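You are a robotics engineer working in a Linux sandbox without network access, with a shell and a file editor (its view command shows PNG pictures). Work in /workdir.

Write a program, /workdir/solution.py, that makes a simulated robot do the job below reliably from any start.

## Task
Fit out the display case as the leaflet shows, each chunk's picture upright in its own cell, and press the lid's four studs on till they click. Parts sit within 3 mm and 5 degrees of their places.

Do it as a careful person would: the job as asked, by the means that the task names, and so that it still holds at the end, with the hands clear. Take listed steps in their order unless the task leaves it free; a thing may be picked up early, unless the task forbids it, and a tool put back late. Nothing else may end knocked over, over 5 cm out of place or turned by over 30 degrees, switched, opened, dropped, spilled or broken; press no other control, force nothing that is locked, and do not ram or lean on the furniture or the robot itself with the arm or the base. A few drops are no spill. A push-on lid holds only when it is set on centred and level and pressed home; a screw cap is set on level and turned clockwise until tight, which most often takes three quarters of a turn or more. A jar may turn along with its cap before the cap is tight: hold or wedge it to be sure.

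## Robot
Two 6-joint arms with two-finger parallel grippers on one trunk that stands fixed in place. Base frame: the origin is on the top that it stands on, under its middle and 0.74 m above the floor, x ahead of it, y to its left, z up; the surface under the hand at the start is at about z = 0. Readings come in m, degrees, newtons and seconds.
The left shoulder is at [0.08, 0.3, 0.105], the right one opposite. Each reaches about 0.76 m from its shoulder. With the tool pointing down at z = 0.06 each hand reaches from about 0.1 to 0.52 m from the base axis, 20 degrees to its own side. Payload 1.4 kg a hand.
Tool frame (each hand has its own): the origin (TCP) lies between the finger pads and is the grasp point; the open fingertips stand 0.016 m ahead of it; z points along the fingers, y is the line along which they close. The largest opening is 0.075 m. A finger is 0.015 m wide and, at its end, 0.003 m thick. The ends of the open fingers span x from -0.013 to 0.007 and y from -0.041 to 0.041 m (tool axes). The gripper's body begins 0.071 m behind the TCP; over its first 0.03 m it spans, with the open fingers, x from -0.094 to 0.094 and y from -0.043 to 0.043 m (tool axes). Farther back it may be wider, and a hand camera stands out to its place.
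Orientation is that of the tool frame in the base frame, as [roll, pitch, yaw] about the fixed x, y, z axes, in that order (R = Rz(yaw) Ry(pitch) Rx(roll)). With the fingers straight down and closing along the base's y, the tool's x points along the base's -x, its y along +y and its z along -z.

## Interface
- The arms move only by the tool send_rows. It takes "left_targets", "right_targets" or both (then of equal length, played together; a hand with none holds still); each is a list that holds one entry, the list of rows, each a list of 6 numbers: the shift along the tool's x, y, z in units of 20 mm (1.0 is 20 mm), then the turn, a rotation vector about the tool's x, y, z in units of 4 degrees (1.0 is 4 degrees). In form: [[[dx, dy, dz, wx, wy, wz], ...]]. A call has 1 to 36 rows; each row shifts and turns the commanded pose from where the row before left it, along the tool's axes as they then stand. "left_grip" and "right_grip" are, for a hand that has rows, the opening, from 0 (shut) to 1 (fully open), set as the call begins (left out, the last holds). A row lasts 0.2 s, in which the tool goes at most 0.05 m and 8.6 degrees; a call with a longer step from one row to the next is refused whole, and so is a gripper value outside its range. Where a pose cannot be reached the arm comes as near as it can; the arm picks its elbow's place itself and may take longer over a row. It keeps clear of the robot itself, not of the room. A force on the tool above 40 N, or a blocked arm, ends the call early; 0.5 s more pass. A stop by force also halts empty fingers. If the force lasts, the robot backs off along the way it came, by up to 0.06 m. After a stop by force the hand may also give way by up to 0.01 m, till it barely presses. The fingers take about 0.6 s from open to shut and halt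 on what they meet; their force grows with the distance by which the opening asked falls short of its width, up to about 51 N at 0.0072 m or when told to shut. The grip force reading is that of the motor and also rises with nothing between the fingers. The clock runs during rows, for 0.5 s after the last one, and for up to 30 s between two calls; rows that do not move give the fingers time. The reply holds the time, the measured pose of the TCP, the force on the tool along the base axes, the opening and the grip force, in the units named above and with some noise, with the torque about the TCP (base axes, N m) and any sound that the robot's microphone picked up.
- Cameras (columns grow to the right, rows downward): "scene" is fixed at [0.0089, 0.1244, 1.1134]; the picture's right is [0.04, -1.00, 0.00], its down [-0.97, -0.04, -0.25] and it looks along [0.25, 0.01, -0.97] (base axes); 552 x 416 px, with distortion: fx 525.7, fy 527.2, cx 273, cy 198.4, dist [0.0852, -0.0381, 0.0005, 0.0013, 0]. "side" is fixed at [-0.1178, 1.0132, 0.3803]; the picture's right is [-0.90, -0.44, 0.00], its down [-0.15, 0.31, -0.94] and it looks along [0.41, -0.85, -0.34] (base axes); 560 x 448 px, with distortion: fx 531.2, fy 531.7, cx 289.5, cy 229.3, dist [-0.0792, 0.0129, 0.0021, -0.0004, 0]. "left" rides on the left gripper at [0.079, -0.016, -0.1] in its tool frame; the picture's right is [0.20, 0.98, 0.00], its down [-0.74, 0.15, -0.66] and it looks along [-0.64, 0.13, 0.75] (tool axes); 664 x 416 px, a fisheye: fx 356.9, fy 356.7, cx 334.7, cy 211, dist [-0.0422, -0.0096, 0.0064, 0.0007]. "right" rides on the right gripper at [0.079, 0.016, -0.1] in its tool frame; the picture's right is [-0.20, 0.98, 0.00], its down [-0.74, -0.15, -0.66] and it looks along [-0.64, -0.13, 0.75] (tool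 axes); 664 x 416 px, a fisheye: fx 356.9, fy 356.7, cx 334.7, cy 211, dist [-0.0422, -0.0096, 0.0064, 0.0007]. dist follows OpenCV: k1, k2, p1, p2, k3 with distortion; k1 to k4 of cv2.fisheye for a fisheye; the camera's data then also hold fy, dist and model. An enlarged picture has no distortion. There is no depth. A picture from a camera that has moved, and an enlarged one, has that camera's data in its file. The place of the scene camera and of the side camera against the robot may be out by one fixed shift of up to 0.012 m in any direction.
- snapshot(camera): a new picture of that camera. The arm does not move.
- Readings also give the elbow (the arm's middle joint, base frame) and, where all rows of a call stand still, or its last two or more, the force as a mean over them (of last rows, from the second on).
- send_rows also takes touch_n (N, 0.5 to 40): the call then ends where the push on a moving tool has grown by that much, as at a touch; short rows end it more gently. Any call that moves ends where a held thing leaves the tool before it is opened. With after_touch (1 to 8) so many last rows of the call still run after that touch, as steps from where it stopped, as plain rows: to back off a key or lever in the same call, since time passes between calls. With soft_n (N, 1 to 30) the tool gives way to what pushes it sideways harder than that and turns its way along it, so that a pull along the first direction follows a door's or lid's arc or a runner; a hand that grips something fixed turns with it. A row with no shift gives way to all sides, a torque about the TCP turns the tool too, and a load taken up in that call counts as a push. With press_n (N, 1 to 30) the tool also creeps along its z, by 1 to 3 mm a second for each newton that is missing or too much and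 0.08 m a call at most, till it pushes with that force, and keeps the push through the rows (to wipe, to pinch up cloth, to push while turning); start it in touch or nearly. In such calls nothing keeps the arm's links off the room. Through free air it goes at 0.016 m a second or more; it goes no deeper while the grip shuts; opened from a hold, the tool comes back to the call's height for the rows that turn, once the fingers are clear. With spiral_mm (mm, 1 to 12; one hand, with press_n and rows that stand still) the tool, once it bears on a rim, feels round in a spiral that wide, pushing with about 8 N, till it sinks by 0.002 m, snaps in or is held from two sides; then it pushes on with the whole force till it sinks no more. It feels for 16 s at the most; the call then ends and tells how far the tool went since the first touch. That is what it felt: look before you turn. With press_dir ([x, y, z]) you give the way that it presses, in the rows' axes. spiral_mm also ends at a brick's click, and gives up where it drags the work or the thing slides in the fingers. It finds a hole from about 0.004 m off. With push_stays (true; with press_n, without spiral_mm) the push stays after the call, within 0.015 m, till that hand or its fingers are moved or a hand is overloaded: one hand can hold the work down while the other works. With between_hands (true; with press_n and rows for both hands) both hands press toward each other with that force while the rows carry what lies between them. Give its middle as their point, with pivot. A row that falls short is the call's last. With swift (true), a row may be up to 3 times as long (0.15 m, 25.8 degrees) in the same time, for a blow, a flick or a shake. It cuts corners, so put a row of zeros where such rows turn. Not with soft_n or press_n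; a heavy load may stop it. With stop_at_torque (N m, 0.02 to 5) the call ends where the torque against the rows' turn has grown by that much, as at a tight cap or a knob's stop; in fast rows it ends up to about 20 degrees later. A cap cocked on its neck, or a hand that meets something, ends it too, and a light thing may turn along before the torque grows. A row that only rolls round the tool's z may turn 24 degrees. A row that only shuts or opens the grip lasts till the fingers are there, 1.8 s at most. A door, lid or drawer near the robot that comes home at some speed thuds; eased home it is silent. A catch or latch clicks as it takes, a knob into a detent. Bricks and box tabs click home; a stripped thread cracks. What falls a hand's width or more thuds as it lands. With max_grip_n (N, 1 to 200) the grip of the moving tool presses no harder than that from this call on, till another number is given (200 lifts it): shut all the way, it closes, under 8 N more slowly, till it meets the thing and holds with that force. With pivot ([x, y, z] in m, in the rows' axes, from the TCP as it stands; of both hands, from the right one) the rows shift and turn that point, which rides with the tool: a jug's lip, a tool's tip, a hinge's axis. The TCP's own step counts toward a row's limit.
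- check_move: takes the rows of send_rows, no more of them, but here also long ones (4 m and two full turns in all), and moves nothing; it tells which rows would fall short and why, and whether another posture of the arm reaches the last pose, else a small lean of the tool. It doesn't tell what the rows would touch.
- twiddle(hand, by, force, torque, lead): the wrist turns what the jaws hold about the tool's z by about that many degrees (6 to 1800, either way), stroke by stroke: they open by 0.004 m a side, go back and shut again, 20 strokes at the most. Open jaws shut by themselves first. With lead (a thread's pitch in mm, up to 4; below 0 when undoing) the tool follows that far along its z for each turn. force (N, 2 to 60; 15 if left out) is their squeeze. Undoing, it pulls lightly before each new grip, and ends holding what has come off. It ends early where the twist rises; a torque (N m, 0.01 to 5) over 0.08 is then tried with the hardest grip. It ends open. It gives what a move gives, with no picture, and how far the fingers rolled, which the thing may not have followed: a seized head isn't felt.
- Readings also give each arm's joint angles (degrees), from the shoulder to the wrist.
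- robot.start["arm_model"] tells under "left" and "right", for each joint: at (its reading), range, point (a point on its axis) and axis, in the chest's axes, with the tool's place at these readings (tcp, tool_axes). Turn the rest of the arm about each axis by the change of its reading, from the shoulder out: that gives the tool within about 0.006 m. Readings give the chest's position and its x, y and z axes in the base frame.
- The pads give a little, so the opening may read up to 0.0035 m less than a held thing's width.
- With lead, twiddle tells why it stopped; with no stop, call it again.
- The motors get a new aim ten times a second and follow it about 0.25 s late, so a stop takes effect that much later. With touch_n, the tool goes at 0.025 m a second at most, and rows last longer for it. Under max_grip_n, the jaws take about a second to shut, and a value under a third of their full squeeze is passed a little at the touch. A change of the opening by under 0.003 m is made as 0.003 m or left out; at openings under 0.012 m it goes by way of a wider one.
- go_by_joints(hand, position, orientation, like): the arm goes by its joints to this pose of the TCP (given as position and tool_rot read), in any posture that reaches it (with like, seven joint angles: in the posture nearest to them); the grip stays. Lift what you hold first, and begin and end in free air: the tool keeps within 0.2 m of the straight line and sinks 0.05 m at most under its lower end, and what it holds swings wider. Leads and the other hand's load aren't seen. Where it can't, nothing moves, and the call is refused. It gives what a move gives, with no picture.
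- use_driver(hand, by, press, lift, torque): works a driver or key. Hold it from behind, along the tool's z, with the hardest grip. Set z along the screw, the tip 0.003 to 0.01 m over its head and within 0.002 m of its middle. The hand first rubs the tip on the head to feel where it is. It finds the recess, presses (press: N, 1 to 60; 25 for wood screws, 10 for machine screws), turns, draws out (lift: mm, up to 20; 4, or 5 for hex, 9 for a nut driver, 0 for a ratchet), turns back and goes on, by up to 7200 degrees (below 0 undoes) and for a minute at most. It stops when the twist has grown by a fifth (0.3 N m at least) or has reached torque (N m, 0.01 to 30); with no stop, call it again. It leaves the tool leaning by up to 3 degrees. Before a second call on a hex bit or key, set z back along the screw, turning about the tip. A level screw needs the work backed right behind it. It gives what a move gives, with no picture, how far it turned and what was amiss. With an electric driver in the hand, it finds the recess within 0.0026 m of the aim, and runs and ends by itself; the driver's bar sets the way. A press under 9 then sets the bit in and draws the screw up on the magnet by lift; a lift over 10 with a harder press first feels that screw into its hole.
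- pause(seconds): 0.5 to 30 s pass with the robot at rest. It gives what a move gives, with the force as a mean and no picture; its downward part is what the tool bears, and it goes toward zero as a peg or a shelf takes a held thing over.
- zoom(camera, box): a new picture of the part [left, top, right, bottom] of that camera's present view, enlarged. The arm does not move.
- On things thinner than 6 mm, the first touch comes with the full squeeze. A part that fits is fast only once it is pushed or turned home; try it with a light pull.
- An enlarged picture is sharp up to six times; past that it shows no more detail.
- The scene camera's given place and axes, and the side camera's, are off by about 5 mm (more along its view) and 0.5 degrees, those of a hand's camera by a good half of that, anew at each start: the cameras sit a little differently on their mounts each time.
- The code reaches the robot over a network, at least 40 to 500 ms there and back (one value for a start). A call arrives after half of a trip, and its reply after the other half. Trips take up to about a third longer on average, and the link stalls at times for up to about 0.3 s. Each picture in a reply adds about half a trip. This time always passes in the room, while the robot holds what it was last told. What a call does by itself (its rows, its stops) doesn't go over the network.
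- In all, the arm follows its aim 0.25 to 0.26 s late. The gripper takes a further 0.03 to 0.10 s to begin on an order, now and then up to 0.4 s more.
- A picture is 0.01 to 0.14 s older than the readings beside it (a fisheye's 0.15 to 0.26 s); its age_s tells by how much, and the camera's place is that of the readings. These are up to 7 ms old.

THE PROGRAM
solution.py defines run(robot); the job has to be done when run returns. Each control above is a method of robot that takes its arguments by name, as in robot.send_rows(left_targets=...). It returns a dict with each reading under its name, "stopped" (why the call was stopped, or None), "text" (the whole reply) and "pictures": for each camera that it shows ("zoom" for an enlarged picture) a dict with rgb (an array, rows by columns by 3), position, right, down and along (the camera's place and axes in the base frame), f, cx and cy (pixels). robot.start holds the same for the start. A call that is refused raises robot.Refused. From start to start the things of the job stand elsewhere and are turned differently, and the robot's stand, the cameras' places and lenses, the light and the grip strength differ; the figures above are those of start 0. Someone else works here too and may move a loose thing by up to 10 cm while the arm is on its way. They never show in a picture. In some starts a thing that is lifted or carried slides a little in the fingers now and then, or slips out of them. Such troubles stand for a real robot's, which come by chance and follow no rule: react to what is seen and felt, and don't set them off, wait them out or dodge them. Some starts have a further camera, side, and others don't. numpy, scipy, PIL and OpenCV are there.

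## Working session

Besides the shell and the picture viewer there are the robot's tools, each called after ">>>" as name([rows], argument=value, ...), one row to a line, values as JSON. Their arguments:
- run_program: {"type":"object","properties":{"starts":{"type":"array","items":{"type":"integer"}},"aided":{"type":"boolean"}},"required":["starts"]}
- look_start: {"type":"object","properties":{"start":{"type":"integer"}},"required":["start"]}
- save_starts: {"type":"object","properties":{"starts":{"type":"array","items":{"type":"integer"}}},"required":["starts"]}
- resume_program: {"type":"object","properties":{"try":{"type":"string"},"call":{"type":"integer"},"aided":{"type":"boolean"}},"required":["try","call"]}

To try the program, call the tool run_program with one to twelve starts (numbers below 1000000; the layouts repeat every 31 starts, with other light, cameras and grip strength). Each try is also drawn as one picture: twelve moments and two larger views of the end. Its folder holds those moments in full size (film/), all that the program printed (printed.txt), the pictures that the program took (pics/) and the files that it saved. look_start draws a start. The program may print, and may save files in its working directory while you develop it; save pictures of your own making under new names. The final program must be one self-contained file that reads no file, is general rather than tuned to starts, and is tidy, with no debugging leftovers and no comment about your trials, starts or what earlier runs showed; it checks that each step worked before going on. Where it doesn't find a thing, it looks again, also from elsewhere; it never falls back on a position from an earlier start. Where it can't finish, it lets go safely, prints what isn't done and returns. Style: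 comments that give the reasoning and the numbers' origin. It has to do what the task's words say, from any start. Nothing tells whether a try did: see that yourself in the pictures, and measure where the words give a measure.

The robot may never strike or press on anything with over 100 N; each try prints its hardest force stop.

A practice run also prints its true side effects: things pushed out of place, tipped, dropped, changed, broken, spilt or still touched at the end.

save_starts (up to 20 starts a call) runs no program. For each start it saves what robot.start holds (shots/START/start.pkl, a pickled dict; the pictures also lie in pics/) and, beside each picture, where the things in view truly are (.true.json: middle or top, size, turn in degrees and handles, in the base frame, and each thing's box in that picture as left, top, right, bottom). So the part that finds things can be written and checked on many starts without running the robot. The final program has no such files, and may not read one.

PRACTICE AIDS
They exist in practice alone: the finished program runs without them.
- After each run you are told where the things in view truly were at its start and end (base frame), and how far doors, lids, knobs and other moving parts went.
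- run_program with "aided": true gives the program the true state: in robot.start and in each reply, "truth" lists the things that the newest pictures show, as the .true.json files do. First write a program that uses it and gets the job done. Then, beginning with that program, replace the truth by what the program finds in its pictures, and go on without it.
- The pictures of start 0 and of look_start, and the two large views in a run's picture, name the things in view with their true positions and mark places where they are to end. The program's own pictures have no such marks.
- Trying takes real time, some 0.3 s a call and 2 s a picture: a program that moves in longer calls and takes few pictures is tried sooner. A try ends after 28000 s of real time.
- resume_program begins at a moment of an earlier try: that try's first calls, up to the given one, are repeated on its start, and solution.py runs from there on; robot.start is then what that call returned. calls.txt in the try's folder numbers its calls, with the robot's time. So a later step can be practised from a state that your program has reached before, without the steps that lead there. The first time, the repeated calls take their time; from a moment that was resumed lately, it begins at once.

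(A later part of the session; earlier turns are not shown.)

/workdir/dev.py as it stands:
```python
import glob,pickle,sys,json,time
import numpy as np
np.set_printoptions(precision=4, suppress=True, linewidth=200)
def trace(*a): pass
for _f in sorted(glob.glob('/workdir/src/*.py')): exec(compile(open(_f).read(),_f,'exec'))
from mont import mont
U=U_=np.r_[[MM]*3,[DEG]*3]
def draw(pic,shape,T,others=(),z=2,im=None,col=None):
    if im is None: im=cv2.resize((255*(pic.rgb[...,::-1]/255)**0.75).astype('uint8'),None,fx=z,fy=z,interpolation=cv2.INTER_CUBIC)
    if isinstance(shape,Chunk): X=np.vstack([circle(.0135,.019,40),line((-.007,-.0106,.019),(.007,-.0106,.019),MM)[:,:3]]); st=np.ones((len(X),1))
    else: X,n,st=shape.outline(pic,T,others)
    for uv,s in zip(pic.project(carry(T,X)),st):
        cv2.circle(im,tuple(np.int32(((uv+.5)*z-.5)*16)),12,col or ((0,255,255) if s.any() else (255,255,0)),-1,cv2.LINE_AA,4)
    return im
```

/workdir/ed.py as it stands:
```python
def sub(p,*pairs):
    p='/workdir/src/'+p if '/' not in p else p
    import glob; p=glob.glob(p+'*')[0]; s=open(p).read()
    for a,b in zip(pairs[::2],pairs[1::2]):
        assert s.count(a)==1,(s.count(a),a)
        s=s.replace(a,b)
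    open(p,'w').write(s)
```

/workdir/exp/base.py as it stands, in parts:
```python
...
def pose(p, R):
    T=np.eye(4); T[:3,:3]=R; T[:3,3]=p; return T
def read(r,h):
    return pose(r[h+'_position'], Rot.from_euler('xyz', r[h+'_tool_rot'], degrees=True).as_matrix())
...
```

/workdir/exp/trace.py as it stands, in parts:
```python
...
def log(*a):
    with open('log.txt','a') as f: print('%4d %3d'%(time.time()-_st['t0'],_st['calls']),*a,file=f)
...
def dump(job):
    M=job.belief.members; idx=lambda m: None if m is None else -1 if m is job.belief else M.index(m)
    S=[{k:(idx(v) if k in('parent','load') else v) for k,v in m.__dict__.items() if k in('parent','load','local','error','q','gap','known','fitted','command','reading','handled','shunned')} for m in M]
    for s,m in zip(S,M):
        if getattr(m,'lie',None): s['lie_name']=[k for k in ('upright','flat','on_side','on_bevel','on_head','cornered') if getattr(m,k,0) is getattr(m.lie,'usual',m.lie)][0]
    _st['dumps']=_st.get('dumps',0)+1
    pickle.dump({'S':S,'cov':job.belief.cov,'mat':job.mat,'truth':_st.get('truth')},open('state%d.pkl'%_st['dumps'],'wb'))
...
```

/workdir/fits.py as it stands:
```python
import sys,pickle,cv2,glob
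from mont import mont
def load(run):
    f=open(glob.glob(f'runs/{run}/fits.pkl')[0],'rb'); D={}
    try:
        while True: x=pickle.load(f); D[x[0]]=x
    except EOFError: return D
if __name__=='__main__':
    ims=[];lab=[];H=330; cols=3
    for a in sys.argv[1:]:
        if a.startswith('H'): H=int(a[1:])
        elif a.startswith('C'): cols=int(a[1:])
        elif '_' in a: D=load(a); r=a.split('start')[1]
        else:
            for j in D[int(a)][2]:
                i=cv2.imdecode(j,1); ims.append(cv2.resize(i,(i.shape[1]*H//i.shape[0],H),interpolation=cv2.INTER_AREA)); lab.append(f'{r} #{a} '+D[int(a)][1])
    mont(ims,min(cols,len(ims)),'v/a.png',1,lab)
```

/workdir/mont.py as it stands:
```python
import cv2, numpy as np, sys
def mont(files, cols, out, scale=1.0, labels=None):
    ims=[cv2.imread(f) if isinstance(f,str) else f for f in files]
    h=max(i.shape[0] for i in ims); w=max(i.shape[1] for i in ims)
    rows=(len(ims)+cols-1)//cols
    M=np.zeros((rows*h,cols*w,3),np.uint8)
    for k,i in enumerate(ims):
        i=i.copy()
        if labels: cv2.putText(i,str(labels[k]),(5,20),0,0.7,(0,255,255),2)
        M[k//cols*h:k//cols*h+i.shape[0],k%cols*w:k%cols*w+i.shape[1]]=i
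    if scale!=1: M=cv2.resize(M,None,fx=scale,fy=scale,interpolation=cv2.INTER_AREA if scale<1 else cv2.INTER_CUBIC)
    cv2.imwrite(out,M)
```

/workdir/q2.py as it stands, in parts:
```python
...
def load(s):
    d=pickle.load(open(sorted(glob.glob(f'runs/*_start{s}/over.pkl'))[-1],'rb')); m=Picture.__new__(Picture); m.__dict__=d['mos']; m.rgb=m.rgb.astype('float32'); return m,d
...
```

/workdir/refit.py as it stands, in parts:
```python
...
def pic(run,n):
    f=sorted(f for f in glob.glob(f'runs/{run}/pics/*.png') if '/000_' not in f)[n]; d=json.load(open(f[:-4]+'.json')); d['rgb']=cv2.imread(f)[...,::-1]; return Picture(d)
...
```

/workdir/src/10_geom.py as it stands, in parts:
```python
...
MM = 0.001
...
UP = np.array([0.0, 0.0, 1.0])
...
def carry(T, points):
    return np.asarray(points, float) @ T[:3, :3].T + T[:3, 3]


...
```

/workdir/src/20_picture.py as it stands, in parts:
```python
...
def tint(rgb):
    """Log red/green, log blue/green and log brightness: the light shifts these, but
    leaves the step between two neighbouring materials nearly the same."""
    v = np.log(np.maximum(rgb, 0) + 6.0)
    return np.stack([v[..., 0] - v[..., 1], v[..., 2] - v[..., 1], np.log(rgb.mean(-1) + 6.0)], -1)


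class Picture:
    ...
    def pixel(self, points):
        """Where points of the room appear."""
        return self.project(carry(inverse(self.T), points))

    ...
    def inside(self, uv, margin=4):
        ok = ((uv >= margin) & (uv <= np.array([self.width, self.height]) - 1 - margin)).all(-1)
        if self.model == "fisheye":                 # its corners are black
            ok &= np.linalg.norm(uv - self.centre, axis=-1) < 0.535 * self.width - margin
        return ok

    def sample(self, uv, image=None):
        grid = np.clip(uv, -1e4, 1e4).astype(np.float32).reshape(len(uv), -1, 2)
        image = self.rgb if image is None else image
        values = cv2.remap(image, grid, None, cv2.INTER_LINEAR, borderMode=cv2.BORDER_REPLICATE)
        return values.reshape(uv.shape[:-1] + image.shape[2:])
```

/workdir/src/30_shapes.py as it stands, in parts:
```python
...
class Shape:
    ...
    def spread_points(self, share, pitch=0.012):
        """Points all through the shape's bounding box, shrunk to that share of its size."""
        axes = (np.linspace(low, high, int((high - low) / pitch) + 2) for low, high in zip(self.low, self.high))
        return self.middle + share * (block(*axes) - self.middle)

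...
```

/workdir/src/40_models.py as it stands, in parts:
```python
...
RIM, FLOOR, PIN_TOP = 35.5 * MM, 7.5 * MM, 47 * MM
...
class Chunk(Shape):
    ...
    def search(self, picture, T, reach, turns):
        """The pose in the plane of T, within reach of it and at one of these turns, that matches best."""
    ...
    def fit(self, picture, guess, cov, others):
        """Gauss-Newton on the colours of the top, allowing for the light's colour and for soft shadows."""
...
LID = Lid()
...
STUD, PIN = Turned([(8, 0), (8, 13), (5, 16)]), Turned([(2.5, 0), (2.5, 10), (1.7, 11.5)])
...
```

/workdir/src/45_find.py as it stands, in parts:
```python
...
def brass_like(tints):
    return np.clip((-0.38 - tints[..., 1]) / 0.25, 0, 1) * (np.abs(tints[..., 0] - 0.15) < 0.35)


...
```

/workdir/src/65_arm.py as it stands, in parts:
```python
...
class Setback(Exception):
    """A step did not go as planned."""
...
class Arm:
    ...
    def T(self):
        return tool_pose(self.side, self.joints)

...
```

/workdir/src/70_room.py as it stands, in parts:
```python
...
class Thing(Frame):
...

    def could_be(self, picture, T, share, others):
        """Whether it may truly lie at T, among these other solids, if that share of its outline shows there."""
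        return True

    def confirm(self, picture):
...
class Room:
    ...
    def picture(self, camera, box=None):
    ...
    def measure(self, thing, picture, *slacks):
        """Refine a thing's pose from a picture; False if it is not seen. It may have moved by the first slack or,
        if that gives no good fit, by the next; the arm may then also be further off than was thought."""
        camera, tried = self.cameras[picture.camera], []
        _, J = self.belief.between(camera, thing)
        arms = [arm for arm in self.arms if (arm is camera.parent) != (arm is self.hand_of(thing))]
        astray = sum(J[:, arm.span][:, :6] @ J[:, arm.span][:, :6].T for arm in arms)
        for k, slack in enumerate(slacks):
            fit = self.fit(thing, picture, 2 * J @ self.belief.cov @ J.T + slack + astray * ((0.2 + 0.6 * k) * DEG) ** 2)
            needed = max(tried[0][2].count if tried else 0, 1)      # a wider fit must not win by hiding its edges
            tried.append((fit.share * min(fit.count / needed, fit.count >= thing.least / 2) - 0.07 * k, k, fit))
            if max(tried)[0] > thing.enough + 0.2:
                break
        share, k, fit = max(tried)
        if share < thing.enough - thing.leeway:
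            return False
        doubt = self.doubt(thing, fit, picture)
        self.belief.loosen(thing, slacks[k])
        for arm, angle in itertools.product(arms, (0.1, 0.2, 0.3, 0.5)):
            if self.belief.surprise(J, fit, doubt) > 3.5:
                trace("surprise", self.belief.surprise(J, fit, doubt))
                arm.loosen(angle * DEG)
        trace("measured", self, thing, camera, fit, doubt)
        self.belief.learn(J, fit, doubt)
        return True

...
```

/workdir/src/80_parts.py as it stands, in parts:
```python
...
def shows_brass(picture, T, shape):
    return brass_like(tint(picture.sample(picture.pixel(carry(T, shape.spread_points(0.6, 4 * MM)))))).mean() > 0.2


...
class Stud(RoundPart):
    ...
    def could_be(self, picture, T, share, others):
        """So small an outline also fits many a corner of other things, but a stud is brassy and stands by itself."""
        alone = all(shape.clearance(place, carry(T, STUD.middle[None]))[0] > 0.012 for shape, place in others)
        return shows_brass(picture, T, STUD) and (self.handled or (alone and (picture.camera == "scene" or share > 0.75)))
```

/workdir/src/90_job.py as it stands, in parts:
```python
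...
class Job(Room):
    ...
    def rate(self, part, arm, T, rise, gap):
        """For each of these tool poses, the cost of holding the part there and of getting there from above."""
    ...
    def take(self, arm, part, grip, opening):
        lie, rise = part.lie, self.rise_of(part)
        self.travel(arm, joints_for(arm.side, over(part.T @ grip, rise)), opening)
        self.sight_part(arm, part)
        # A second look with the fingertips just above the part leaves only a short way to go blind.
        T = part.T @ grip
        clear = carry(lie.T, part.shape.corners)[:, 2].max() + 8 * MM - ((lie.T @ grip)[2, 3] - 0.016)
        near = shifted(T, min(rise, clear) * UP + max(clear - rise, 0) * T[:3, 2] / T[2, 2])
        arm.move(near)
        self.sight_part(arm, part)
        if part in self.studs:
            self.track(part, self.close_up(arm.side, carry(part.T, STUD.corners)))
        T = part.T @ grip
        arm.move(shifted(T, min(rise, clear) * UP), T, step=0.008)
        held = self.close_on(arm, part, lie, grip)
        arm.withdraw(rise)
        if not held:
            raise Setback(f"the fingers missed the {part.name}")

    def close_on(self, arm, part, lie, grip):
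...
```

```bash
cd /workdir && awk '$2>=186 && $2<=222' runs/063_start132/log.txt | grep -v "measure" | sed 's/  */ /g' | cut -c1-140 | head -60; echo; awk '$2>=116 && $2<=126' runs/063_start139/log.txt | grep -v "measure" | sed 's/  */ /g' | cut -c1-140
```

```text
 463 186 fit#203 case right 1 share 0.32 n 128 d [-1.1 -0.18 2.19 0.32 0.16 0.13] sd [1.41 0.28 0.29 0.18 0.15 0.15]
 463 186 fit#204 case right 1 share 0.18 n 73 d [-14.25 -3.36 26.89 2.05 2.53 0.12] sd [1.66 0.23 0.4 0.27 0.23 0.17]
 463 186 fit#205 case right 1 share 0.29 n 116 d [ 0.62 -0.02 1.18 0.1 0.17 0.09] sd [1.1 0.21 0.29 0.13 0.12 0.14]
 463 186 fit#206 case right 1 share 0.06 n 6 d [-22.25 23.3 0.23 0.01 0.02 -0.15] sd [7.9 9.81 1.62 0.17 0.18 2.63]
 464 186 fit#207 case right 1 share 0.04 n 8 d [62.15 89.91 0.02 -0. 0.01 -1.27] sd [9.89 9.37 1.8 0.19 0.17 2.93]
 464 186 fit#208 case right 1 share 0.16 n 74 d [ 2.65 -4.16 -0.64 -0.07 0.01 -3.25] sd [0.87 4.05 0.73 0.11 0.16 0.75]
 464 186 fit#209 case right 1 share 0.25 n 42 d [ 29.61 -10.63 -1.09 0. -0.1 -1.94] sd [3.36 2.66 1.05 0.16 0.15 1.39]
 464 186 fit#210 case right 1 share 1.00 n 9 d [53.81 67.37 1.16 0.08 -0.04 -6.27] sd [6.17 8.25 1.89 0.18 0.17 2.06]
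 464 186 fit#211 case right 1 share 0.06 n 33 d [-40.11 -28.9 -0.41 0.02 -0.06 -0.32] sd [3.14 4.64 0.93 0.14 0.16 1.98]
 466 187 fit#212 case scene 1 share 0.71 n 307 d [-4. 1.29 -0.38 -0.05 -0.02 0.16] sd [0.64 0.49 1.44 0.19 0.19 0.26]
 466 187 fit#213 case scene 1 share 0.72 n 309 d [-4.26 6.09 -0.4 -0.05 -0.02 3.14] sd [0.64 0.48 1.44 0.19 0.19 0.25]
 466 187 SETBACK#10 the case was not where it had been @ install place lay_on see_both see_both sight
 468 188 send r 7 {} [331.9 189.8 125.4] F [0.82, 1.31, -2.45] gap 0.0212 
 472 189 send r 13 {} [ 371.5 -158.6 73.6] F [1.45, 0.05, -2.56] gap 0.0212 
 473 190 fit#214 lid right 1 share 0.31 n 28 d [-0.23 0.17 0.11 -0.03 -0.21 -0.12] sd [0.48 0.31 0.15 0.44 0.55 0.27]
 473 190 fit#215 lid right 1 share 0.28 n 28 d [ 0.2 -0.12 0.25 -0.43 -0.91 -0.03] sd [0.69 0.43 0.23 0.72 1.1 0.35]
 473 190 in hand lid [ 11.71 0.04 19.25 -33.61 -124.96 16. ]
 476 191 send r 13 {} [ 399. -115.3 24.5] F [-0.13, -0.03, -0.36] gap 0.0212 
 477 192 send r 7 {'press_n': 2} [ 400.4 -115.5 21.7] F [-0.31, 0.15, -0.41] gap 0.0212 
 479 193 send r 5 {'right_grip': 0.53} [ 400.9 -113.7 22.4] F [-0.6, -0.25, -0.09] gap 0.0403 
 480 194 send r 10 {} [ 380.2 -154.2 78.3] F [0.38, 0.63, -0.49] gap 0.0403 
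 480 194 plan lid at [ 0.4 -0.1 0. ] taking 1.29 direct 1.94 left tilt 25 None
 481 195 send r 12 {} [ 310.5 -304.9 172.4] F [0.07, 0.34, 1.05] gap 0.0403 
 484 196 send l 21 {'left_grip': 0.53} [ 382.6 -104.4 114.2] F [-1.9, 1.96, -0.72] gap 0.04 
 484 197 fit#216 lid left 1 share 1.00 n 271 d [-0.94 0.01 -2.6 0.4 -0.23 0.7 ] sd [0.27 0.2 0.3 0.17 0.11 0.13]
 486 198 send l 8 {} [ 393.9 -119.7 56.4] F [0.13, 0.08, 0.55] gap 0.04 
 486 199 fit#217 lid left 1 share 0.41 n 102 d [-2.89 9.23 -0.27 0.49 0.07 -0.84] sd [1.79 0.29 0.44 0.31 0.18 0.19]
 486 199 fit#218 lid left 1 share 0.46 n 114 d [-4.39 10.11 -0.06 0.17 -0.18 -0.4 ] sd [3.77 0.27 0.77 0.69 0.19 0.17]
 486 199 surprise 7.616635405401319
 486 199 surprise 6.150040607634161
 486 199 surprise 4.033152742696996
 488 200 send l 8 {} [ 384.3 -125.9 31.5] F [0.6, -0.95, 1.98] gap 0.04 
 488 200 at grasp [ 0.42 -0.05 0.79 -0.22 -0.09 -0.13]
 489 201 send l 5 {'left_grip': 0.0} [ 385.1 -127. 31.5] F [-1.6, 1.97, -0.1] gap 0.0 
 490 202 send l 5 {'left_grip': 0.53} [ 384. -127.6 31.6] F [-0.01, -0.42, 0.98] gap 0.04 
 491 203 send l 10 {} [ 374.1 -108.3 105.5] F [1.42, -1.79, 0.34] gap 0.04 
 491 203 SETBACK#11 the fingers missed the lid @ install place fetch take_up take
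 492 203 plan lid at [ 0.4 -0.1 -0. ] taking 1.29 direct 1.94 left tilt 25 None
 492 204 send l 4 {'left_grip': 0.53} [ 372.9 -104.2 108.4] F [1.88, -2.29, 0.58] gap 0.04 
 493 205 fit#219 lid left 1 share 0.44 n 122 d [-3.37 -5.62 1.09 -0.2 0.18 -0.3 ] sd [3.45 0.34 0.74 0.47 0.27 0.24]
 493 205 fit#220 lid left 1 share 0.43 n 122 d [-3.45 -5.61 1.06 -0.24 0.16 -0.28] sd [4.11 0.37 1.13 0.74 0.32 0.26]
 494 206 send l 8 {} [ 390. -129.4 54.8] F [1.25, -1.53, 0.18] gap 0.04 
 495 207 fit#221 lid left 1 share 0.46 n 113 d [-2.96 2.66 1.27 -0.16 -0.12 0.08] sd [3.59 0.21 0.62 0.49 0.17 0.16]
 495 207 fit#222 lid left 1 share 0.47 n 118 d [-6.86 2.79 1.29 -0.23 -0.2 0.18] sd [4.09 0.21 0.96 0.79 0.18 0.16]
 496 208 send l 7 {} [ 386.3 -130.5 34. ] F [1.64, -1.62, 0.27] gap 0.04 
 497 209 send l 4 {} [ 388.4 -132.1 35.4] F [-1.15, 1.71, -0.31] gap 0.04 
 497 209 at grasp [-0.71 1.65 -1.88 0.16 0.2 0.17]
 498 210 send l 5 {'left_grip': 0.0} [ 387.5 -130.9 32.2] F [1.1, -1.44, 0.09] gap 0.0 
 498 211 send l 5 {'left_grip': 0.53} [ 388.4 -131.6 34.4] F [-1.04, 1.24, -0.38] gap 0.04 
 500 212 send l 10 {} [ 376.8 -110.6 105.2] F [0.52, -1.03, -0.35] gap 0.04 
 500 212 SETBACK#12 the fingers missed the lid @ install place fetch take_up take
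 500 212 plan lid at [ 0.4 -0.11 -0. ] taking 1.29 direct 1.94 left tilt 25 None
 501 213 send l 4 {'left_grip': 0.53} [ 378.4 -110.2 113.2] F [-2.17, 2.37, -1.17] gap 0.04 
 502 214 fit#223 lid left 1 share 0.44 n 121 d [-2.63 -1.17 -0.89 0.08 -0.08 0.05] sd [3.4 0.34 0.71 0.47 0.26 0.24]
 502 214 fit#224 lid left 1 share 0.45 n 121 d [-3.82 -1.22 -1.01 0.04 -0.07 0.03] sd [2.98 0.39 1.09 0.76 0.33 0.27]
 503 215 send l 8 {} [ 388.4 -130.3 54.8] F [-0.59, 1.21, 0.18] gap 0.04 
 504 216 fit#225 lid left 1 share 0.46 n 116 d [-0.99 2.47 0.3 -0.06 -0.17 -0.01] sd [3.21 0.19 0.62 0.48 0.17 0.15]
 504 216 fit#226 lid left 1 share 0.46 n 116 d [-0.95 2.53 0.37 -0.05 -0.22 0.03] sd [4.02 0.2 0.98 0.79 0.18 0.16]
 505 217 send l 7 {} [ 385.1 -133.9 34. ] F [-0.01, 0.5, 0.72] gap 0.04 
 506 218 send l 4 {} [ 387.3 -132.3 32.4] F [-1.39, 1.98, -0.25] gap 0.04 

 303 116 fit#78 lid left 1 share 0.91 n 215 d [-1. -4.56 2.31 0.4 -0.07 -0.38] sd [0.29 0.12 0.34 0.19 0.13 0.12]
 304 117 send l 7 {} [224.7 -89. 51.7] F [0.13, -0.7, 0.95] gap 0.0399 
 305 118 fit#79 lid left 1 share 0.06 n 13 d [ 1.28 -3.61 -3.16 -0.54 -0.5 0.14] sd [1.45 0.56 0.74 0.3 0.25 0.3 ]
 305 118 fit#80 lid left 1 share 0.53 n 126 d [ -3.3 -12.58 1.04 -0.15 -0.34 3.72] sd [1.45 0.39 0.39 0.63 0.16 0.11]
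 306 119 send l 8 {} [234.3 -81.3 26.6] F [0.09, 0.02, 0.87] gap 0.0399 
 306 119 at grasp [-1.03 0.03 -0.16 -0.11 -0.21 0.65]
 307 120 send l 5 {'left_grip': 0.0} [233.8 -81.7 26.2] F [-0.62, 1.78, -0.14] gap 0.0 
 308 121 send l 5 {'left_grip': 0.53} [234.2 -81.4 26.2] F [-0.66, 1.62, -0.01] gap 0.0399 
 309 122 send l 10 {} [229.1 -75.4 104. ] F [0.5, 0.23, -0.9] gap 0.0399 
 309 122 SETBACK#1 the fingers missed the lid @ install place fetch take_up take
 309 122 plan lid at [ 0.23 -0.09 0. ] taking 0.21 direct 0.31 left tilt 10 None
 311 123 send l 8 {'left_grip': 0.53} [232.3 -68.8 107.7] F [1.14, -2.46, 0.7] gap 0.0399 
 311 124 fit#81 lid left 1 share 0.39 n 101 d [-7.61 0.89 0.71 0.06 0.24 -0.31] sd [1.52 0.27 0.57 0.32 0.27 0.2 ]
 311 124 fit#82 lid left 1 share 0.57 n 153 d [-52.28 1.13 1.8 0.3 1.4 -0.26] sd [0.91 0.2 0.55 0.36 0.24 0.16]
 311 124 surprise 5.826045695998182
 311 124 surprise 5.690403004186554
 311 124 surprise 5.422516537247532
 311 124 surprise 5.1667175650314805
 311 124 SETBACK#2 the lid was not where it had been @ install place fetch take_up take sight_part sight expect
 312 124 plan lid at [ 0.27 -0.11 0. ] taking 0.46 direct 0.70 left tilt 15 None
 313 125 send l 5 {'left_grip': 0.53} [275.9 -84.8 110.1] F [-1.51, 2.25, -0.84] gap 0.0399 
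 313 126 fit#83 lid left 1 share 0.88 n 236 d [-10.19 0.23 -3.51 0.21 -1.83 0.25] sd [0.27 0.24 0.39 0.23 0.14 0.15]
 313 126 surprise 6.28429451468452
 313 126 surprise 6.014413225474679
 313 126 surprise 5.383115425572111
 313 126 surprise 4.715224364868371
```

```bash
cd /workdir && sed -n 246,325p src/70_room.py && python - <<'E'
import glob,re,numpy as np
for f in sorted(glob.glob('runs/05[27]_*/log.txt')+glob.glob('runs/06[23]_*/log.txt')):
    L=open(f).read().split('\n'); S=[]
    for i,l in enumerate(L):
        if ' in hand lid' in l:
            c=l.split()[1]
            s=[float(re.search(r'share (\S+)',x).group(1)) for x in L[max(0,i-14):i] if ' case ' in x and 'fit#' in x and x.split()[1]==c]
            if s: S.append(max(s))
    if S: print(f[5:-8].replace('_start',':'),'%.2f'%min(S),end='; ')
E
```

```text
        self.belief.learn(J, fit, doubt)
        return True

    def let_down(self, thing, shape, T):
        """The pose in which a thing of this shape, let down level from over T, comes to rest on what is under it."""
        middle, level = carry(T, shape.middle) * [1, 1, 0], np.arange(0, 0.06, 0.5 * MM)
        foot = (shape.spread_points(0.85) - shape.middle) @ T[:3, :3].T * [1, 1, 0]
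        columns, heights = middle + foot[:, None] + level[:, None] * UP, np.zeros(len(foot))
        for other, place in self.solids([thing])[len(FIXTURES):]:
            heights = np.maximum(heights, (level * (other.clearance(place, columns) <= 0)).max(1))
        steepest = 0.6 if shape.radius > 0.05 else 0
        *slope, height = linprog([0, 0, 1], -(foot + UP), -heights, bounds=[(-steepest, steepest)] * 2 + [(0, 1)]).x
        return pose(middle + height * UP, turn(np.arctan([slope[1], -slope[0], 0]))) @ shifted(T, -middle)

    def rests(self, thing, shape, T, eye):
        """A thing that seems to lie on the mat at T may also lie nearer to the eye, on top of something."""
        sight, rests = eye - carry(T, shape.middle), [T]
        for height in 0, RIM:
            for _ in range(2):
                rest = self.let_down(thing, shape, shifted(T, sight * [1, 1, 0] * height / sight[2]))
                height = (carry(rest, shape.middle) - carry(T, shape.middle))[2]
            if all(np.abs(rest - earlier).max() > 0.006 for earlier in rests):
                rests.append(rest)
        core, others = shape.spread_points(0.6), self.solids([thing])[len(FIXTURES):]
        return [rest for rest in rests if all(other.clearance(place, carry(rest, core)).min() > -MM for other, place in others)]

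    def on_mat(self, T):
        return ((T[:2, 3] > self.mat[0]) & (T[:2, 3] < self.mat[1] + 0.03)).all()

    def guesses(self, thing, picture, area):
        """Where a picture may show a thing: each time a picture to judge by, a pose, a lie and how vague the turn is."""

        def enlarged(T):
            if not thing.handled or picture.camera != "scene":
                return picture
            return self.close_up("scene", carry(T, thing.shape.corners)[:, None] + box((-30, 30), (-30, 30), (0, 20)))

        def best(count, spots, others):         # leaving out what is just a detail of one of the others
            behind = ((T, picture.on_level(picture.pixel([T[:3, 3] + thing.level * UP]), 5 * MM)) for T in spots)
            return itertools.islice((T for T, point in behind if self.on_mat(T) and not self.hidden(picture.camera, point, others)[0]), count)

        narrow, small = min(thing.reach, np.ptp(thing.shape.corners[:, 1])) < 0.05, thing.shape.radius < 0.05
        others = self.solids([thing], self.arms * picture.shows_arms)
        for T in [*thing.homes(), *best(2 if thing.handled else 6, thing.guesses(picture, area), others if narrow else [])]:
            yield enlarged(T), T, thing.upright, 3 * DEG
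        if thing.handled:
            parts = self.solids([other for other in self.things if other is thing or not other.lie], self.arms)
            for spot in best(3, thing.fallen_spots(picture, area), parts if small else []):
                view = enlarged(spot)
                for T, lie, vague in thing.lies_at(spot):
                    yield from ((view, rest, lie, vague) for rest in self.rests(thing, lie.shape, T, picture.T[:3, 3]))

    def choose(self, thing, guesses):
        """Believe a thing to lie as in that of these guesses which fits its picture best; False if none fits."""
        before, tried = (thing.parent, thing.local, thing.lie, thing.shape, self.belief.cov.copy()), []
        for picture, guess, lie, vague in guesses:
            camera = self.cameras[picture.camera]
            thing.rest_at(guess, 0.1, 1.0, lie)
            G, J = self.belief.between(camera, thing)
            ray = unit(inverse(G)[:3, 3])       # the guess tells the direction in which it lies, and its turn
            told = np.pad(np.eye(3) - np.outer(ray, ray), (0, 3)) / (thing.vague * thing.pitch) ** 2
            told[3:, 3:] = np.outer(guess[2, :3], guess[2, :3]) / vague ** 2
            fit = self.fit(thing, picture, np.linalg.inv(np.linalg.inv(J @ self.belief.cov @ J.T) + told))
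            picture.T, T = camera.T, camera.T @ fit.T
            fits = fit.share >= thing.enough and fit.count >= thing.least
            if fits and self.on_mat(T) and thing.could_be(picture, T, fit.share, self.solids([thing])[len(FIXTURES):]):
                merit = fit.count / (fit.count / fit.share + 2 * thing.least * thing.handled)      # a few points prove little
                tried.append((merit + thing.favour * (lie is thing.upright), len(tried), picture, guess, lie, J, fit))
            else:
                tried.append((0, len(tried)))
            if len(tried) % 2 == 0 and max(tried)[0] > thing.enough + thing.favour + 0.15 and not thing.handled:
                break
        if not tried or not max(tried)[0]:
            thing.parent, thing.local, thing.lie, thing.shape, self.belief.cov = before
            return False
        _, _, picture, guess, lie, J, fit = max(tried)
        thing.rest_at(guess, 0.1, 1.0, lie)
        self.belief.learn(J, fit, self.doubt(thing, fit, picture))
        thing.known, thing.in_doubt, picture.T = True, thing.handled, self.cameras[picture.camera].T
        thing.confirm(picture)
052:103 0.78; 052:104 0.74; 052:107 0.78; 052:109 0.77; 052:110 0.83; 052:111 0.78; 052:112 0.74; 052:113 0.82; 052:93 0.66; 052:97 0.70; 052:99 0.77; 057:104 0.67; 057:115 0.71; 057:117 0.84; 057:120 0.71; 057:122 0.83; 057:123 0.82; 057:124 0.70; 057:125 0.78; 057:126 0.83; 057:127 0.70; 057:128 0.62; 057:97 0.65; 062:117 0.85; 062:120 0.76; 062:122 0.90; 062:129 0.82; 062:130 0.68; 062:131 0.68; 062:132 0.89; 062:133 0.91; 062:134 0.62; 062:135 0.79; 062:136 0.59; 062:97 0.65; 063:117 0.79; 063:122 0.72; 063:131 0.57; 063:132 0.35; 063:137 0.35; 063:138 0.68; 063:139 0.68; 063:140 0.62; 
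```

```bash
cd /workdir && export OMP_NUM_THREADS=1 PYTHONPATH=.:$PYTHONPATH && awk '$2>=138 && $2<=141' runs/063_start137/log.txt | grep "fit#" | sed 's/  */ /g' | cut -c1-100 | head -8;  awk '$2>=100 && $2<=127' runs/063_start132/log.txt | grep "shallow\|pressed\|after wig\|line up\|JOLT" | sed 's/  */ /g' | cut -c1-120; python fits.py 063_start132 203 H416 C1
```

```text
 342 138 fit#96 case right 1 share 0.60 n 209 d [ 0.25 -0.53 0.98 -0.07 0.1 -0.05] sd [0.75 0.23 0.2
 342 138 fit#97 case right 1 share 0.59 n 205 d [ 0.6 -0.62 1.12 -0.15 0.1 -0.08] sd [0.85 0.26 0.34
 342 138 fit#98 lid right 1 share 0.96 n 67 d [-0.11 0.09 -0.05 -0.14 -0.35 -0.13] sd [0.44 0.33 0.1
 347 140 fit#99 case right 1 share 0.34 n 121 d [-0.06 0.08 1.7 0.21 0.11 -0.18] sd [1.04 0.25 0.33 
 347 140 fit#100 case right 1 share 0.28 n 104 d [-3.25 -1.84 15.2 1.42 0.77 0.13] sd [1.28 0.33 0.3
 347 140 fit#101 case right 1 share 0.34 n 121 d [-0.86 -0.13 1.5 0.17 0.18 0.57] sd [1.05 0.22 0.29
 347 140 fit#102 case right 1 share 0.32 n 177 d [-2.7 2.37 1.18 0.11 0.14 0.44] sd [1.39 0.21 0.37 
 348 140 fit#103 case right 1 share 0.18 n 16 d [-4.22 8.7 0.31 0.02 0.03 -0.58] sd [3.11 4.88 1.19 
 244 100 line up [-0.12 0.36 19.54 -0.05 -0.01 0.07] 0.5537624860267876
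 254 102 shallow [ 1.5 -0.31 10.64 -0.26 -0.27 0.37]
 256 103 pressed [ 1.06 -0.59 8.56 -0.5 -0.72 0.37]
 262 105 after wiggle [ 0.72 -2.43 11.89 0.09 0.19 0.24]
 269 109 line up [-0.63 2.71 16.29 0.55 0.5 0.26] 3.408379968253439
 273 111 line up [ 0.03 -0.54 18.18 0.05 -0.06 -0.23] 1.1421820455975173
 282 113 shallow [ 7.4 -2.12 10.93 -0.72 -1.8 0.17]
 282 113 pressed [ 7.4 -2.12 10.93 -0.72 -1.8 0.17]
 289 115 after wiggle [ 5.5 -2.42 12.09 0.28 -0.04 0.21]
 296 119 line up [-1.07 -0.29 16.43 -0.1 0.36 -0.25] 1.4066201688958946
 300 121 line up [ 0.77 -0.11 18.57 0.17 -0.04 0.31] 1.1789727067171019
 312 123 shallow [ 6.45 -2.06 10.81 -0.4 -1.37 -0.07]
 312 123 pressed [ 6.45 -2.06 10.81 -0.4 -1.37 -0.07]
 318 125 after wiggle [ 5.52 -0.97 11.78 0.32 -0.01 0.05]
```

View /workdir/v/a.png

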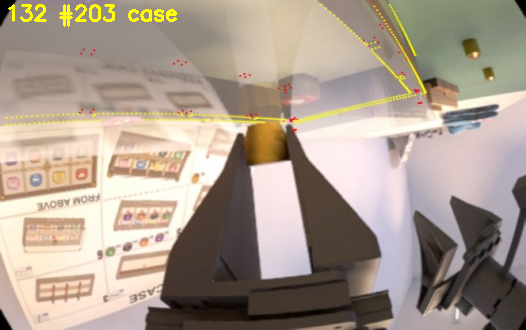

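```bash
cd /workdir && export OMP_NUM_THREADS=1 PYTHONPATH=.:$PYTHONPATH && for d in runs/04[3-9]* runs/05[0127]* runs/062*; do [ -f $d/log.txt ] && grep -h "plan lid.*None" $d/log.txt | sed 's/.*tilt \([-0-9]*\).*/\1/'; done | sort -n | uniq -c | tr '\n' ';'; echo; grep -l "no spot to put the lid" runs/0[45]*/log.txt runs/062*/log.txt | tr '\n' ' '
python - <<'E'
from ed import sub
sub('70','''    def could_be(self, picture, T, share, others):
        """Whether it may truly lie at T, among these other solids, if that share of its outline shows there."""
        return True
''','''    def shows_colour(self, picture, T):
        """Whether the picture has its colour where an outline was found at T."""
        return True

    def could_be(self, picture, T, share, others):
        """Whether it may truly lie at T, among these other solids, if that share of its outline shows there."""
        return True
''',
'''        if share < thing.enough - thing.leeway:
            return False''','''        if share < thing.enough - thing.leeway or not thing.shows_colour(picture, picture.T @ fit.T):
            return False''',
'''            fits = fit.share >= thing.enough and fit.count >= thing.least
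''','''            fits = fit.share >= thing.enough and fit.count >= thing.least and thing.shows_colour(picture, T)
''')
sub('80','''    def could_be(self, picture, T, share, others):
        """The bare case has much the same outline, but no knob."""''','''    def shows_colour(self, picture, T):
        """Much of its outline also fits the bare case, or the lid itself shifted along a side; the knob does not."""''',
'''    def could_be(self, picture, T, share, others):
        """So small an outline also fits many a corner of other things, but a stud is brassy and stands by itself."""''',
'''    def shows_colour(self, picture, T):
        return shows_brass(picture, T, STUD)

    def could_be(self, picture, T, share, others):
        """So small an outline also fits many a corner of other things, but a stud stands by itself."""''',
'''        return shows_brass(picture, T, STUD) and (self.handled or (alone and (picture.camera == "scene" or share > 0.75)))''',
'''        return self.handled or (alone and (picture.camera == "scene" or share > 0.75))''')
sub('90','''        if not held:
            raise Setback(f"the fingers missed the {part.name}")''','''        if not held:
            part.known = False
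            raise Setback(f"the fingers missed the {part.name}")''')
E
grep -n "def brass_like" -A4 src/*.py; grep -n "def sample" -A8 src/20_picture.py; sed -n 1,200p exp/trace.py | grep -n "fits.pkl" ; cat reg.py | head -30
```

```text
     25 0;     13 5;     12 10;      1 15;     15 20;      1 21;      9 25;     11 30;      3 35;
runs/053_start104/log.txt runs/053_start97/log.txt src/45_find.py:59:def brass_like(tints):
src/45_find.py-60-    return np.clip((-0.38 - tints[..., 1]) / 0.25, 0, 1) * (np.abs(tints[..., 0] - 0.15) < 0.35)
src/45_find.py-61-
src/45_find.py-62-
src/45_find.py-63-def pale(tints):
77:    def sample(self, uv, image=None):
78-        grid = np.clip(uv, -1e4, 1e4).astype(np.float32).reshape(len(uv), -1, 2)
79-        image = self.rgb if image is None else image
80-        values = cv2.remap(image, grid, None, cv2.INTER_LINEAR, borderMode=cv2.BORDER_REPLICATE)
81-        return values.reshape(uv.shape[:-1] + image.shape[2:])
82-
83-
62:        with open('fits.pkl','ab') as f: pickle.dump((_st['n'],thing.name,ims,[getattr(p,'n',0) if p.width<700 else -1 for p in pics],guess,fit.T,cov,[({k:getattr(getattr(s,'knob',s),k) for k in ('faces','materials','middle','radius')} if s is not LID else None,T) for s,T in others if length(carry(T,s.middle)-fit.T[:3,3])<s.radius+thing.shape.radius+.15],fit.share),f)
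from refit import *
def one(run):
    L=load(run); out={}
    for n,x in L.items():
        if x[3][-1]<0 or 'chunk' in x[1] or shape_of(x[1]) is None or (x[1]=='case' and n%4): continue
        f=refit(run,x); out[run,n]=(x[1].split()[0],f.share,f.T)
    return out
if __name__=='__main__':
    from multiprocessing import Pool
    R={}
    for o in Pool(2).map(one,sys.argv[2:]): R.update(o)
    if sys.argv[1]=='save': pickle.dump(R,open('reg.pkl','wb'))
    O=pickle.load(open('reg.pkl','rb'))
    for k in sorted({v[0] for v in R.values()}):
        K=[i for i in R if R[i][0]==k and i in O]; a=np.array([[O[i][1],R[i][1],length(as_six(inverse(O[i][2])@R[i][2])[:3])/MM] for i in K])
        print(k,len(K),'old',np.percentile(a[:,0],[5,25,50]).round(2),'new',np.percentile(a[:,1],[5,25,50]).round(2),'moved',np.percentile(a[:,2],[50,90]).round(2))
```

```bash
cd /workdir && export OMP_NUM_THREADS=1 PYTHONPATH=.:$PYTHONPATH && python - <<'E'
from ed import sub
sub('80','''    def homes(self):
        return [self.site.T @ self.seat] * self.handled
''','''    @property
    def fitting_costs(self):
        """The cost of fitting it with each of its grips."""
        return self.upright.costs / 2

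    def homes(self):
        return [self.site.T @ self.seat] * self.handled
''',
'''range(-10, 41, 5), 7))
''','''range(-10, 41, 5), 7))
    fitting_costs = 2 * upright.costs       # seen from a hand that tilts much, it mirrors the room and hides the case
''',
'''    push_costs = (((upright.grips @ [-0.0445, 0, -0.2, 1])[:, :2] / 0.03) ** 2).sum(1)''',
'''    fitting_costs = upright.costs / 2 + (((upright.grips @ [-0.0445, 0, -0.2, 1])[:, :2] / 0.04) ** 2).sum(1)''')
sub('90','''len(part.seats)) + part.push_costs
            costs.append(each.min(0) + 0.5 * lie.costs)''','''len(part.seats))
            costs.append(each.min(0) + part.fitting_costs)''',
'''costs = np.array([self.rate(stud, arm, tools, stud.depth, 0) + 3 * stud.lie.costs + stud.push_costs for arm in self.arms])''',
'''costs = np.array([self.rate(stud, arm, tools, stud.depth, 0) for arm in self.arms]) + 2.5 * stud.lie.costs + stud.fitting_costs''')
E
cat refit.py | head -30
```

```text
from dev import *
from fits import load
import os; ND=[int(os.environ.get('ND',0))]; DIV=[(LONG_DIVIDER,pose(FLOOR*UP))]+[(SHORT_DIVIDER,standing(x*CELL_PITCH,0,np.pi/2,FLOOR)) for x in (0,-1,1)]
def pic(run,n):
    f=sorted(f for f in glob.glob(f'runs/{run}/pics/*.png') if '/000_' not in f)[n]; d=json.load(open(f[:-4]+'.json')); d['rgb']=cv2.imread(f)[...,::-1]; return Picture(d)
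def shape_of(name): return Chunk(name.split()[0]) if 'chunk' in name else {'case':case_shape(DIV[:ND[0]]),'lid':LID,'long':LONG_DIVIDER,'short':SHORT_DIVIDER,'stud':STUD,'pin':PIN,'leaflet':LEAFLET}.get(name.split()[0])
def others(x):
    L=[]
    for d,T in x[7]:
      s=Shape.__new__(Shape); s.__dict__=d or {}
      if d and s.materials.ndim==1: s.materials=np.repeat(s.materials[:,None],s.faces.shape[1],1)
      L.append((s if d else LID,T))
    return L
def refit(run,x):
    L=others(x); return shape_of(x[1]).fit(pic(run,x[3][-1]),x[4],x[6]+spread(0.05*MM,0.02*DEG),lambda T:L)
```

```bash
cd /workdir && export OMP_NUM_THREADS=1 PYTHONPATH=.:$PYTHONPATH && cat > br.py <<'E'
from refit import *
def one(d):
    run=d[5:]; out=[]
    for n,x in load(run).items():
        if x[1].split()[0] in('lid','stud') and x[3][-1]>=0 and x[8]>0.45:
            p=pic(run,x[3][-1]); p.T=np.eye(4); sh=LID.knob if x[1]=='lid' else STUD
            v=brass_like(tint(p.sample(p.pixel(carry(x[5],sh.spread_points(0.6,4*MM)))))).mean()
            out.append((x[1].split()[0],v,x[8],run,n))
    return out
if __name__=='__main__':
    from multiprocessing import Pool
    R=sum(Pool(2).map(one,sorted(glob.glob('runs/06[23]_*'))),[])
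    for k in 'lid','stud':
        print(k,np.percentile([r[1] for r in R if r[0]==k],[1,5,10,50]).round(2))
        print(*['%s#%d %.2f(%.2f)'%(r[3],r[4],r[1],r[2]) for r in R if r[0]==k and r[1]<0.45][:45])
E
python br.py
```

```text
lid [0.   0.   0.3  0.99]
062_start120#283 0.10(0.52) 062_start122#327 0.00(0.99) 062_start122#328 0.00(1.00) 062_start122#329 0.04(0.91) 062_start122#330 0.37(0.92) 062_start122#331 0.00(0.97) 062_start122#332 0.03(0.98) 062_start122#334 0.06(0.83) 062_start122#336 0.00(0.89) 062_start122#338 0.00(0.91) 062_start122#340 0.12(0.89) 062_start130#229 0.44(0.95) 062_start130#234 0.33(0.99) 062_start130#237 0.19(0.50) 062_start131#256 0.29(0.98) 062_start131#258 0.29(0.98) 062_start131#261 0.20(0.99) 062_start131#264 0.08(0.47) 062_start134#237 0.40(0.94) 062_start134#242 0.44(0.99) 062_start134#247 0.35(0.98) 062_start134#250 0.21(0.50) 062_start136#257 0.39(0.96) 063_start132#218 0.00(0.46) 063_start132#221 0.00(0.46) 063_start132#222 0.00(0.47) 063_start132#225 0.00(0.46) 063_start132#226 0.00(0.46) 063_start132#229 0.00(0.46) 063_start132#230 0.00(0.46) 063_start132#233 0.00(0.46) 063_start132#234 0.00(0.46) 063_start132#236 0.00(0.46) 063_start132#237 0.00(0.45) 063_start132#238 0.00(0.46) 063_start139#80 0.00(0.53) 063_start140#88 0.03(0.48)
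stud [0.   0.19 0.9  0.98]
062_start122#48 0.00(0.61) 062_start122#51 0.00(0.61) 062_start122#54 0.00(0.67) 062_start122#55 0.00(0.67) 062_start122#90 0.00(0.50) 062_start122#102 0.00(0.72) 062_start122#106 0.34(0.47) 062_start122#353 0.00(0.94) 062_start122#354 0.09(0.92) 062_start122#355 0.00(0.93) 062_start122#358 0.00(0.95) 062_start122#373 0.00(0.95) 062_start122#376 0.00(0.93) 062_start122#379 0.10(0.94) 062_start122#414 0.00(0.92) 062_start122#415 0.03(0.94) 062_start122#416 0.04(0.98) 062_start122#437 0.00(0.93) 062_start122#440 0.00(0.97) 062_start122#490 0.00(0.88) 062_start122#491 0.22(0.89) 062_start122#492 0.21(0.98) 062_start122#513 0.00(0.92) 062_start122#516 0.03(0.94) 062_start122#561 0.00(0.83) 062_start122#562 0.20(0.90) 062_start122#563 0.21(0.95) 062_start122#584 0.00(0.96) 062_start122#586 0.08(0.93) 062_start122#587 0.00(0.88) 062_start122#588 0.40(0.92) 062_start122#589 0.42(0.99) 062_start122#600 0.25(1.00) 062_start122#611 0.00(0.82) 062_start122#613 0.00(0.85) 062_start122#614 0.00(0.90) 062_start122#615 0.00(0.95) 062_start122#618 0.00(0.97) 062_start122#621 0.00(0.97) 062_start122#624 0.00(0.90) 062_start122#627 0.00(0.91) 062_start122#630 0.00(0.92) 062_start122#633 0.00(0.97) 062_start122#636 0.00(0.92) 062_start122#639 0.17(0.89)
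```

```bash
cd /workdir && export OMP_NUM_THREADS=1 PYTHONPATH=.:$PYTHONPATH && grep -n "^def tint" -A6 src/*.py | cut -d- -f3- && sed -n 1,32p src/20_picture.py && cat > br.py <<'E'
from refit import *
def one(d):
    run=d[5:]; out=[]
    for n,x in load(run).items():
        if x[1].split()[0] in('lid','stud') and x[3][-1]>=0 and x[8]>0.85:
            p=pic(run,x[3][-1]); p.T=np.eye(4); sh=LID.knob if x[1]=='lid' else STUD
            out.append((x[1].split()[0],tint(p.sample(p.pixel(carry(x[5],sh.spread_points(0.6,4*MM))))),x[8],run,n))
        if x[1]=='case' and x[3][-1]>=0 and x[8]>0.85 and n%3==0:
            p=pic(run,x[3][-1]); p.T=np.eye(4); P=p.pixel(carry(x[5]@pose(RIM*UP),LID.knob.spread_points(0.6,4*MM)))
            if p.inside(P).all() and n<60: out.append(('case',tint(p.sample(P)),x[8],run,n))
    return out
if __name__=='__main__':
    from multiprocessing import Pool
    R=sum(Pool(2).map(one,sorted(glob.glob('runs/06[23]_*'))),[]); pickle.dump(R,open('br.pkl','wb'))
    for run in sorted({r[3] for r in R}):
        print(run,*[k+str(np.percentile([np.median(r[1],0) for r in R if r[0]==k and r[3]==run] or [[0,0]],[0,100],axis=0).T.ravel().round(2)) for k in('lid','stud','case')])
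E
python br.py
```

```text
src/20_picture.py:3:def tint(rgb):
    """Log red/green, log blue/green and log brightness: the light shifts these, but
    leaves the step between two neighbouring materials nearly the same."""
    v = np.log(np.maximum(rgb, 0) + 6.0)
    return np.stack([v[..., 0] - v[..., 1], v[..., 2] - v[..., 1], np.log(rgb.mean(-1) + 6.0)], -1)



src/30_shapes.py:119:def tint_step(materials, upright, hazy):
    """From the first of two faces to the second. An upright face is darker, and takes on the colour of its neighbour."""
    clear = np.diff(TINTS[materials] - upright[..., None] * [0, 0, 0.3], axis=0)[0]
    clear[upright.any(0), :2] *= 0.55
    clear[:, 2] = np.clip(clear[:, 2], -0.7, 0.7)
    return np.where(hazy[:, None], np.diff(HAZY[materials] * ~upright[..., None], axis=0)[0], clear)

# ---------------------------------------------------------------- pictures

def tint(rgb):
    """Log red/green, log blue/green and log brightness: the light shifts these, but
    leaves the step between two neighbouring materials nearly the same."""
    v = np.log(np.maximum(rgb, 0) + 6.0)
    return np.stack([v[..., 0] - v[..., 1], v[..., 2] - v[..., 1], np.log(rgb.mean(-1) + 6.0)], -1)


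class Picture:
    """A picture with its lens. Points are in the camera's frame; T is the camera's pose."""

    def __init__(self, data, camera=None):
        self.camera, self.shows_arms = camera, True
        self.rgb = cv2.GaussianBlur(data["rgb"].astype(np.float32), (0, 0), 0.7)
        self.height, self.width = self.rgb.shape[:2]
        self.focal = np.array([data["f"], data.get("fy", data["f"])])
        self.centre = np.array([data["cx"], data["cy"]]) - 0.5      # given from the first pixel's corner
        self.model, self.dist = data.get("model"), data.get("dist")
        u, _, v = np.linalg.svd(np.c_[data["right"], data["down"], data["along"]])
        self.T = pose(data["position"], u @ v)

    def _bend(self, t):
        k, t2 = self.dist, t * t
        return 1 + t2 * (k[0] + t2 * (k[1] + t2 * (k[2] + t2 * k[3])))

    def _distort(self, ab):
        k, a, b = self.dist, ab[..., 0], ab[..., 1]
        r2 = np.minimum(a * a + b * b, 2.2)         # the polynomial folds back far outside the picture
        s = 1 + r2 * (k[0] + r2 * (k[1] + r2 * k[4]))
        return np.stack([a * s + 2 * k[2] * a * b + k[3] * (r2 + 2 * a * a),
                         b * s + k[2] * (r2 + 2 * b * b) + 2 * k[3] * a * b], -1)
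062_start117 lid[0. 0. 0. 0.] stud[ 0.31  0.37 -1.14 -0.95  3.8   4.63] case[ 0.13  0.17 -0.08  0.01  3.78  4.06]
062_start120 lid[ 0.14  0.43 -1.4  -1.    3.56  4.44] stud[ 0.33  0.39 -1.24 -1.06  3.94  4.32] case[ 0.15  0.25 -0.31 -0.08  3.52  4.93]
062_start122 lid[-0.21  0.6  -0.76  0.03  3.58  4.44] stud[-0.25  0.58 -1.37 -0.06  3.56  4.68] case[0. 0. 0. 0.]
062_start129 lid[ 0.12  0.33 -1.27 -1.01  3.77  4.43] stud[ 0.29  0.37 -1.33 -0.98  3.9   4.6 ] case[ 0.06  0.15 -0.19 -0.06  4.09  5.47]
062_start130 lid[ 0.08  0.53 -1.45 -1.    3.67  4.5 ] stud[ 0.34  0.4  -1.19 -1.    3.7   4.92] case[0. 0. 0. 0.]
062_start131 lid[ 0.13  0.56 -1.5  -1.02  3.56  4.44] stud[ 0.31  0.35 -1.21 -1.05  3.59  4.31] case[ 0.15  0.27 -0.41 -0.22  4.89  5.25]
062_start132 lid[ 0.39  0.41 -1.31 -1.18  3.71  4.34] stud[ 0.29  0.39 -1.22 -0.98  3.97  4.59] case[ 0.06  0.3  -0.36 -0.03  3.6   4.77]
062_start133 lid[ 0.11  0.43 -1.27 -0.79  2.81  4.33] stud[ 0.32  0.37 -1.23 -1.04  3.71  4.3 ] case[ 0.16  0.22 -0.25 -0.2   4.35  5.16]
062_start134 lid[ 0.13  0.52 -1.49 -1.14  3.56  4.24] stud[ 0.3   0.38 -1.15 -1.05  3.78  4.31] case[ 0.08  0.22 -0.23  0.05  3.62  4.01]
062_start135 lid[ 0.17  0.43 -1.39 -1.05  3.74  4.29] stud[ 0.32  0.37 -1.23 -1.11  3.76  4.37] case[ 0.08  0.33 -0.46 -0.01  3.93  4.98]
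062_start136 lid[ 0.11  0.52 -1.39 -1.16  3.7   4.35] stud[ 0.32  0.39 -1.14 -0.98  3.95  4.47] case[ 0.09  0.39 -0.19  0.06  3.83  4.13]
062_start97 lid[ 0.22  0.45 -1.41 -1.03  3.66  4.4 ] stud[ 0.34  0.4  -1.24 -1.1   3.92  4.43] case[ 0.31  0.31 -0.39 -0.39  4.74  4.74]
063_start117 lid[ 0.31  0.42 -1.14 -1.    3.92  4.26] stud[ 0.29  0.36 -1.2  -0.95  3.75  4.67] case[ 0.08  0.18 -0.17 -0.16  3.82  5.46]
063_start122 lid[ 0.18  0.37 -1.34 -1.06  3.43  4.25] stud[ 0.29  0.34 -1.19 -1.07  3.72  4.28] case[0. 0. 0. 0.]
063_start131 lid[ 0.13  0.48 -1.39 -1.04  3.69  4.49] stud[ 0.3   0.36 -1.24 -1.01  3.64  4.33] case[ 0.15  0.24 -0.25 -0.22  4.1   5.2 ]
063_start132 lid[ 0.14  0.47 -1.4  -1.05  3.75  4.69] stud[0. 0. 0. 0.] case[ 0.06  0.16 -0.25 -0.02  3.6   5.38]
063_start137 lid[ 0.11  0.47 -1.42 -1.21  3.61  4.39] stud[0. 0. 0. 0.] case[ 0.07  0.25 -0.24 -0.    3.4   5.17]
063_start138 lid[ 0.2   0.38 -1.27 -1.05  3.84  4.46] stud[ 0.36  0.38 -1.23 -1.14  3.78  4.5 ] case[ 0.29  0.29 -0.27 -0.27  3.47  3.47]
063_start139 lid[ 0.14  0.4  -1.2  -1.    3.53  4.43] stud[ 0.31  0.37 -1.15 -1.03  3.87  4.5 ] case[ 0.03  0.29 -0.2  -0.    3.7   4.95]
063_start140 lid[ 0.18  0.47 -1.43 -1.09  3.65  4.5 ] stud[ 0.27  0.39 -1.21 -1.07  4.    4.67] case[ 0.4   0.4  -0.34 -0.34  4.12  4.12]
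```

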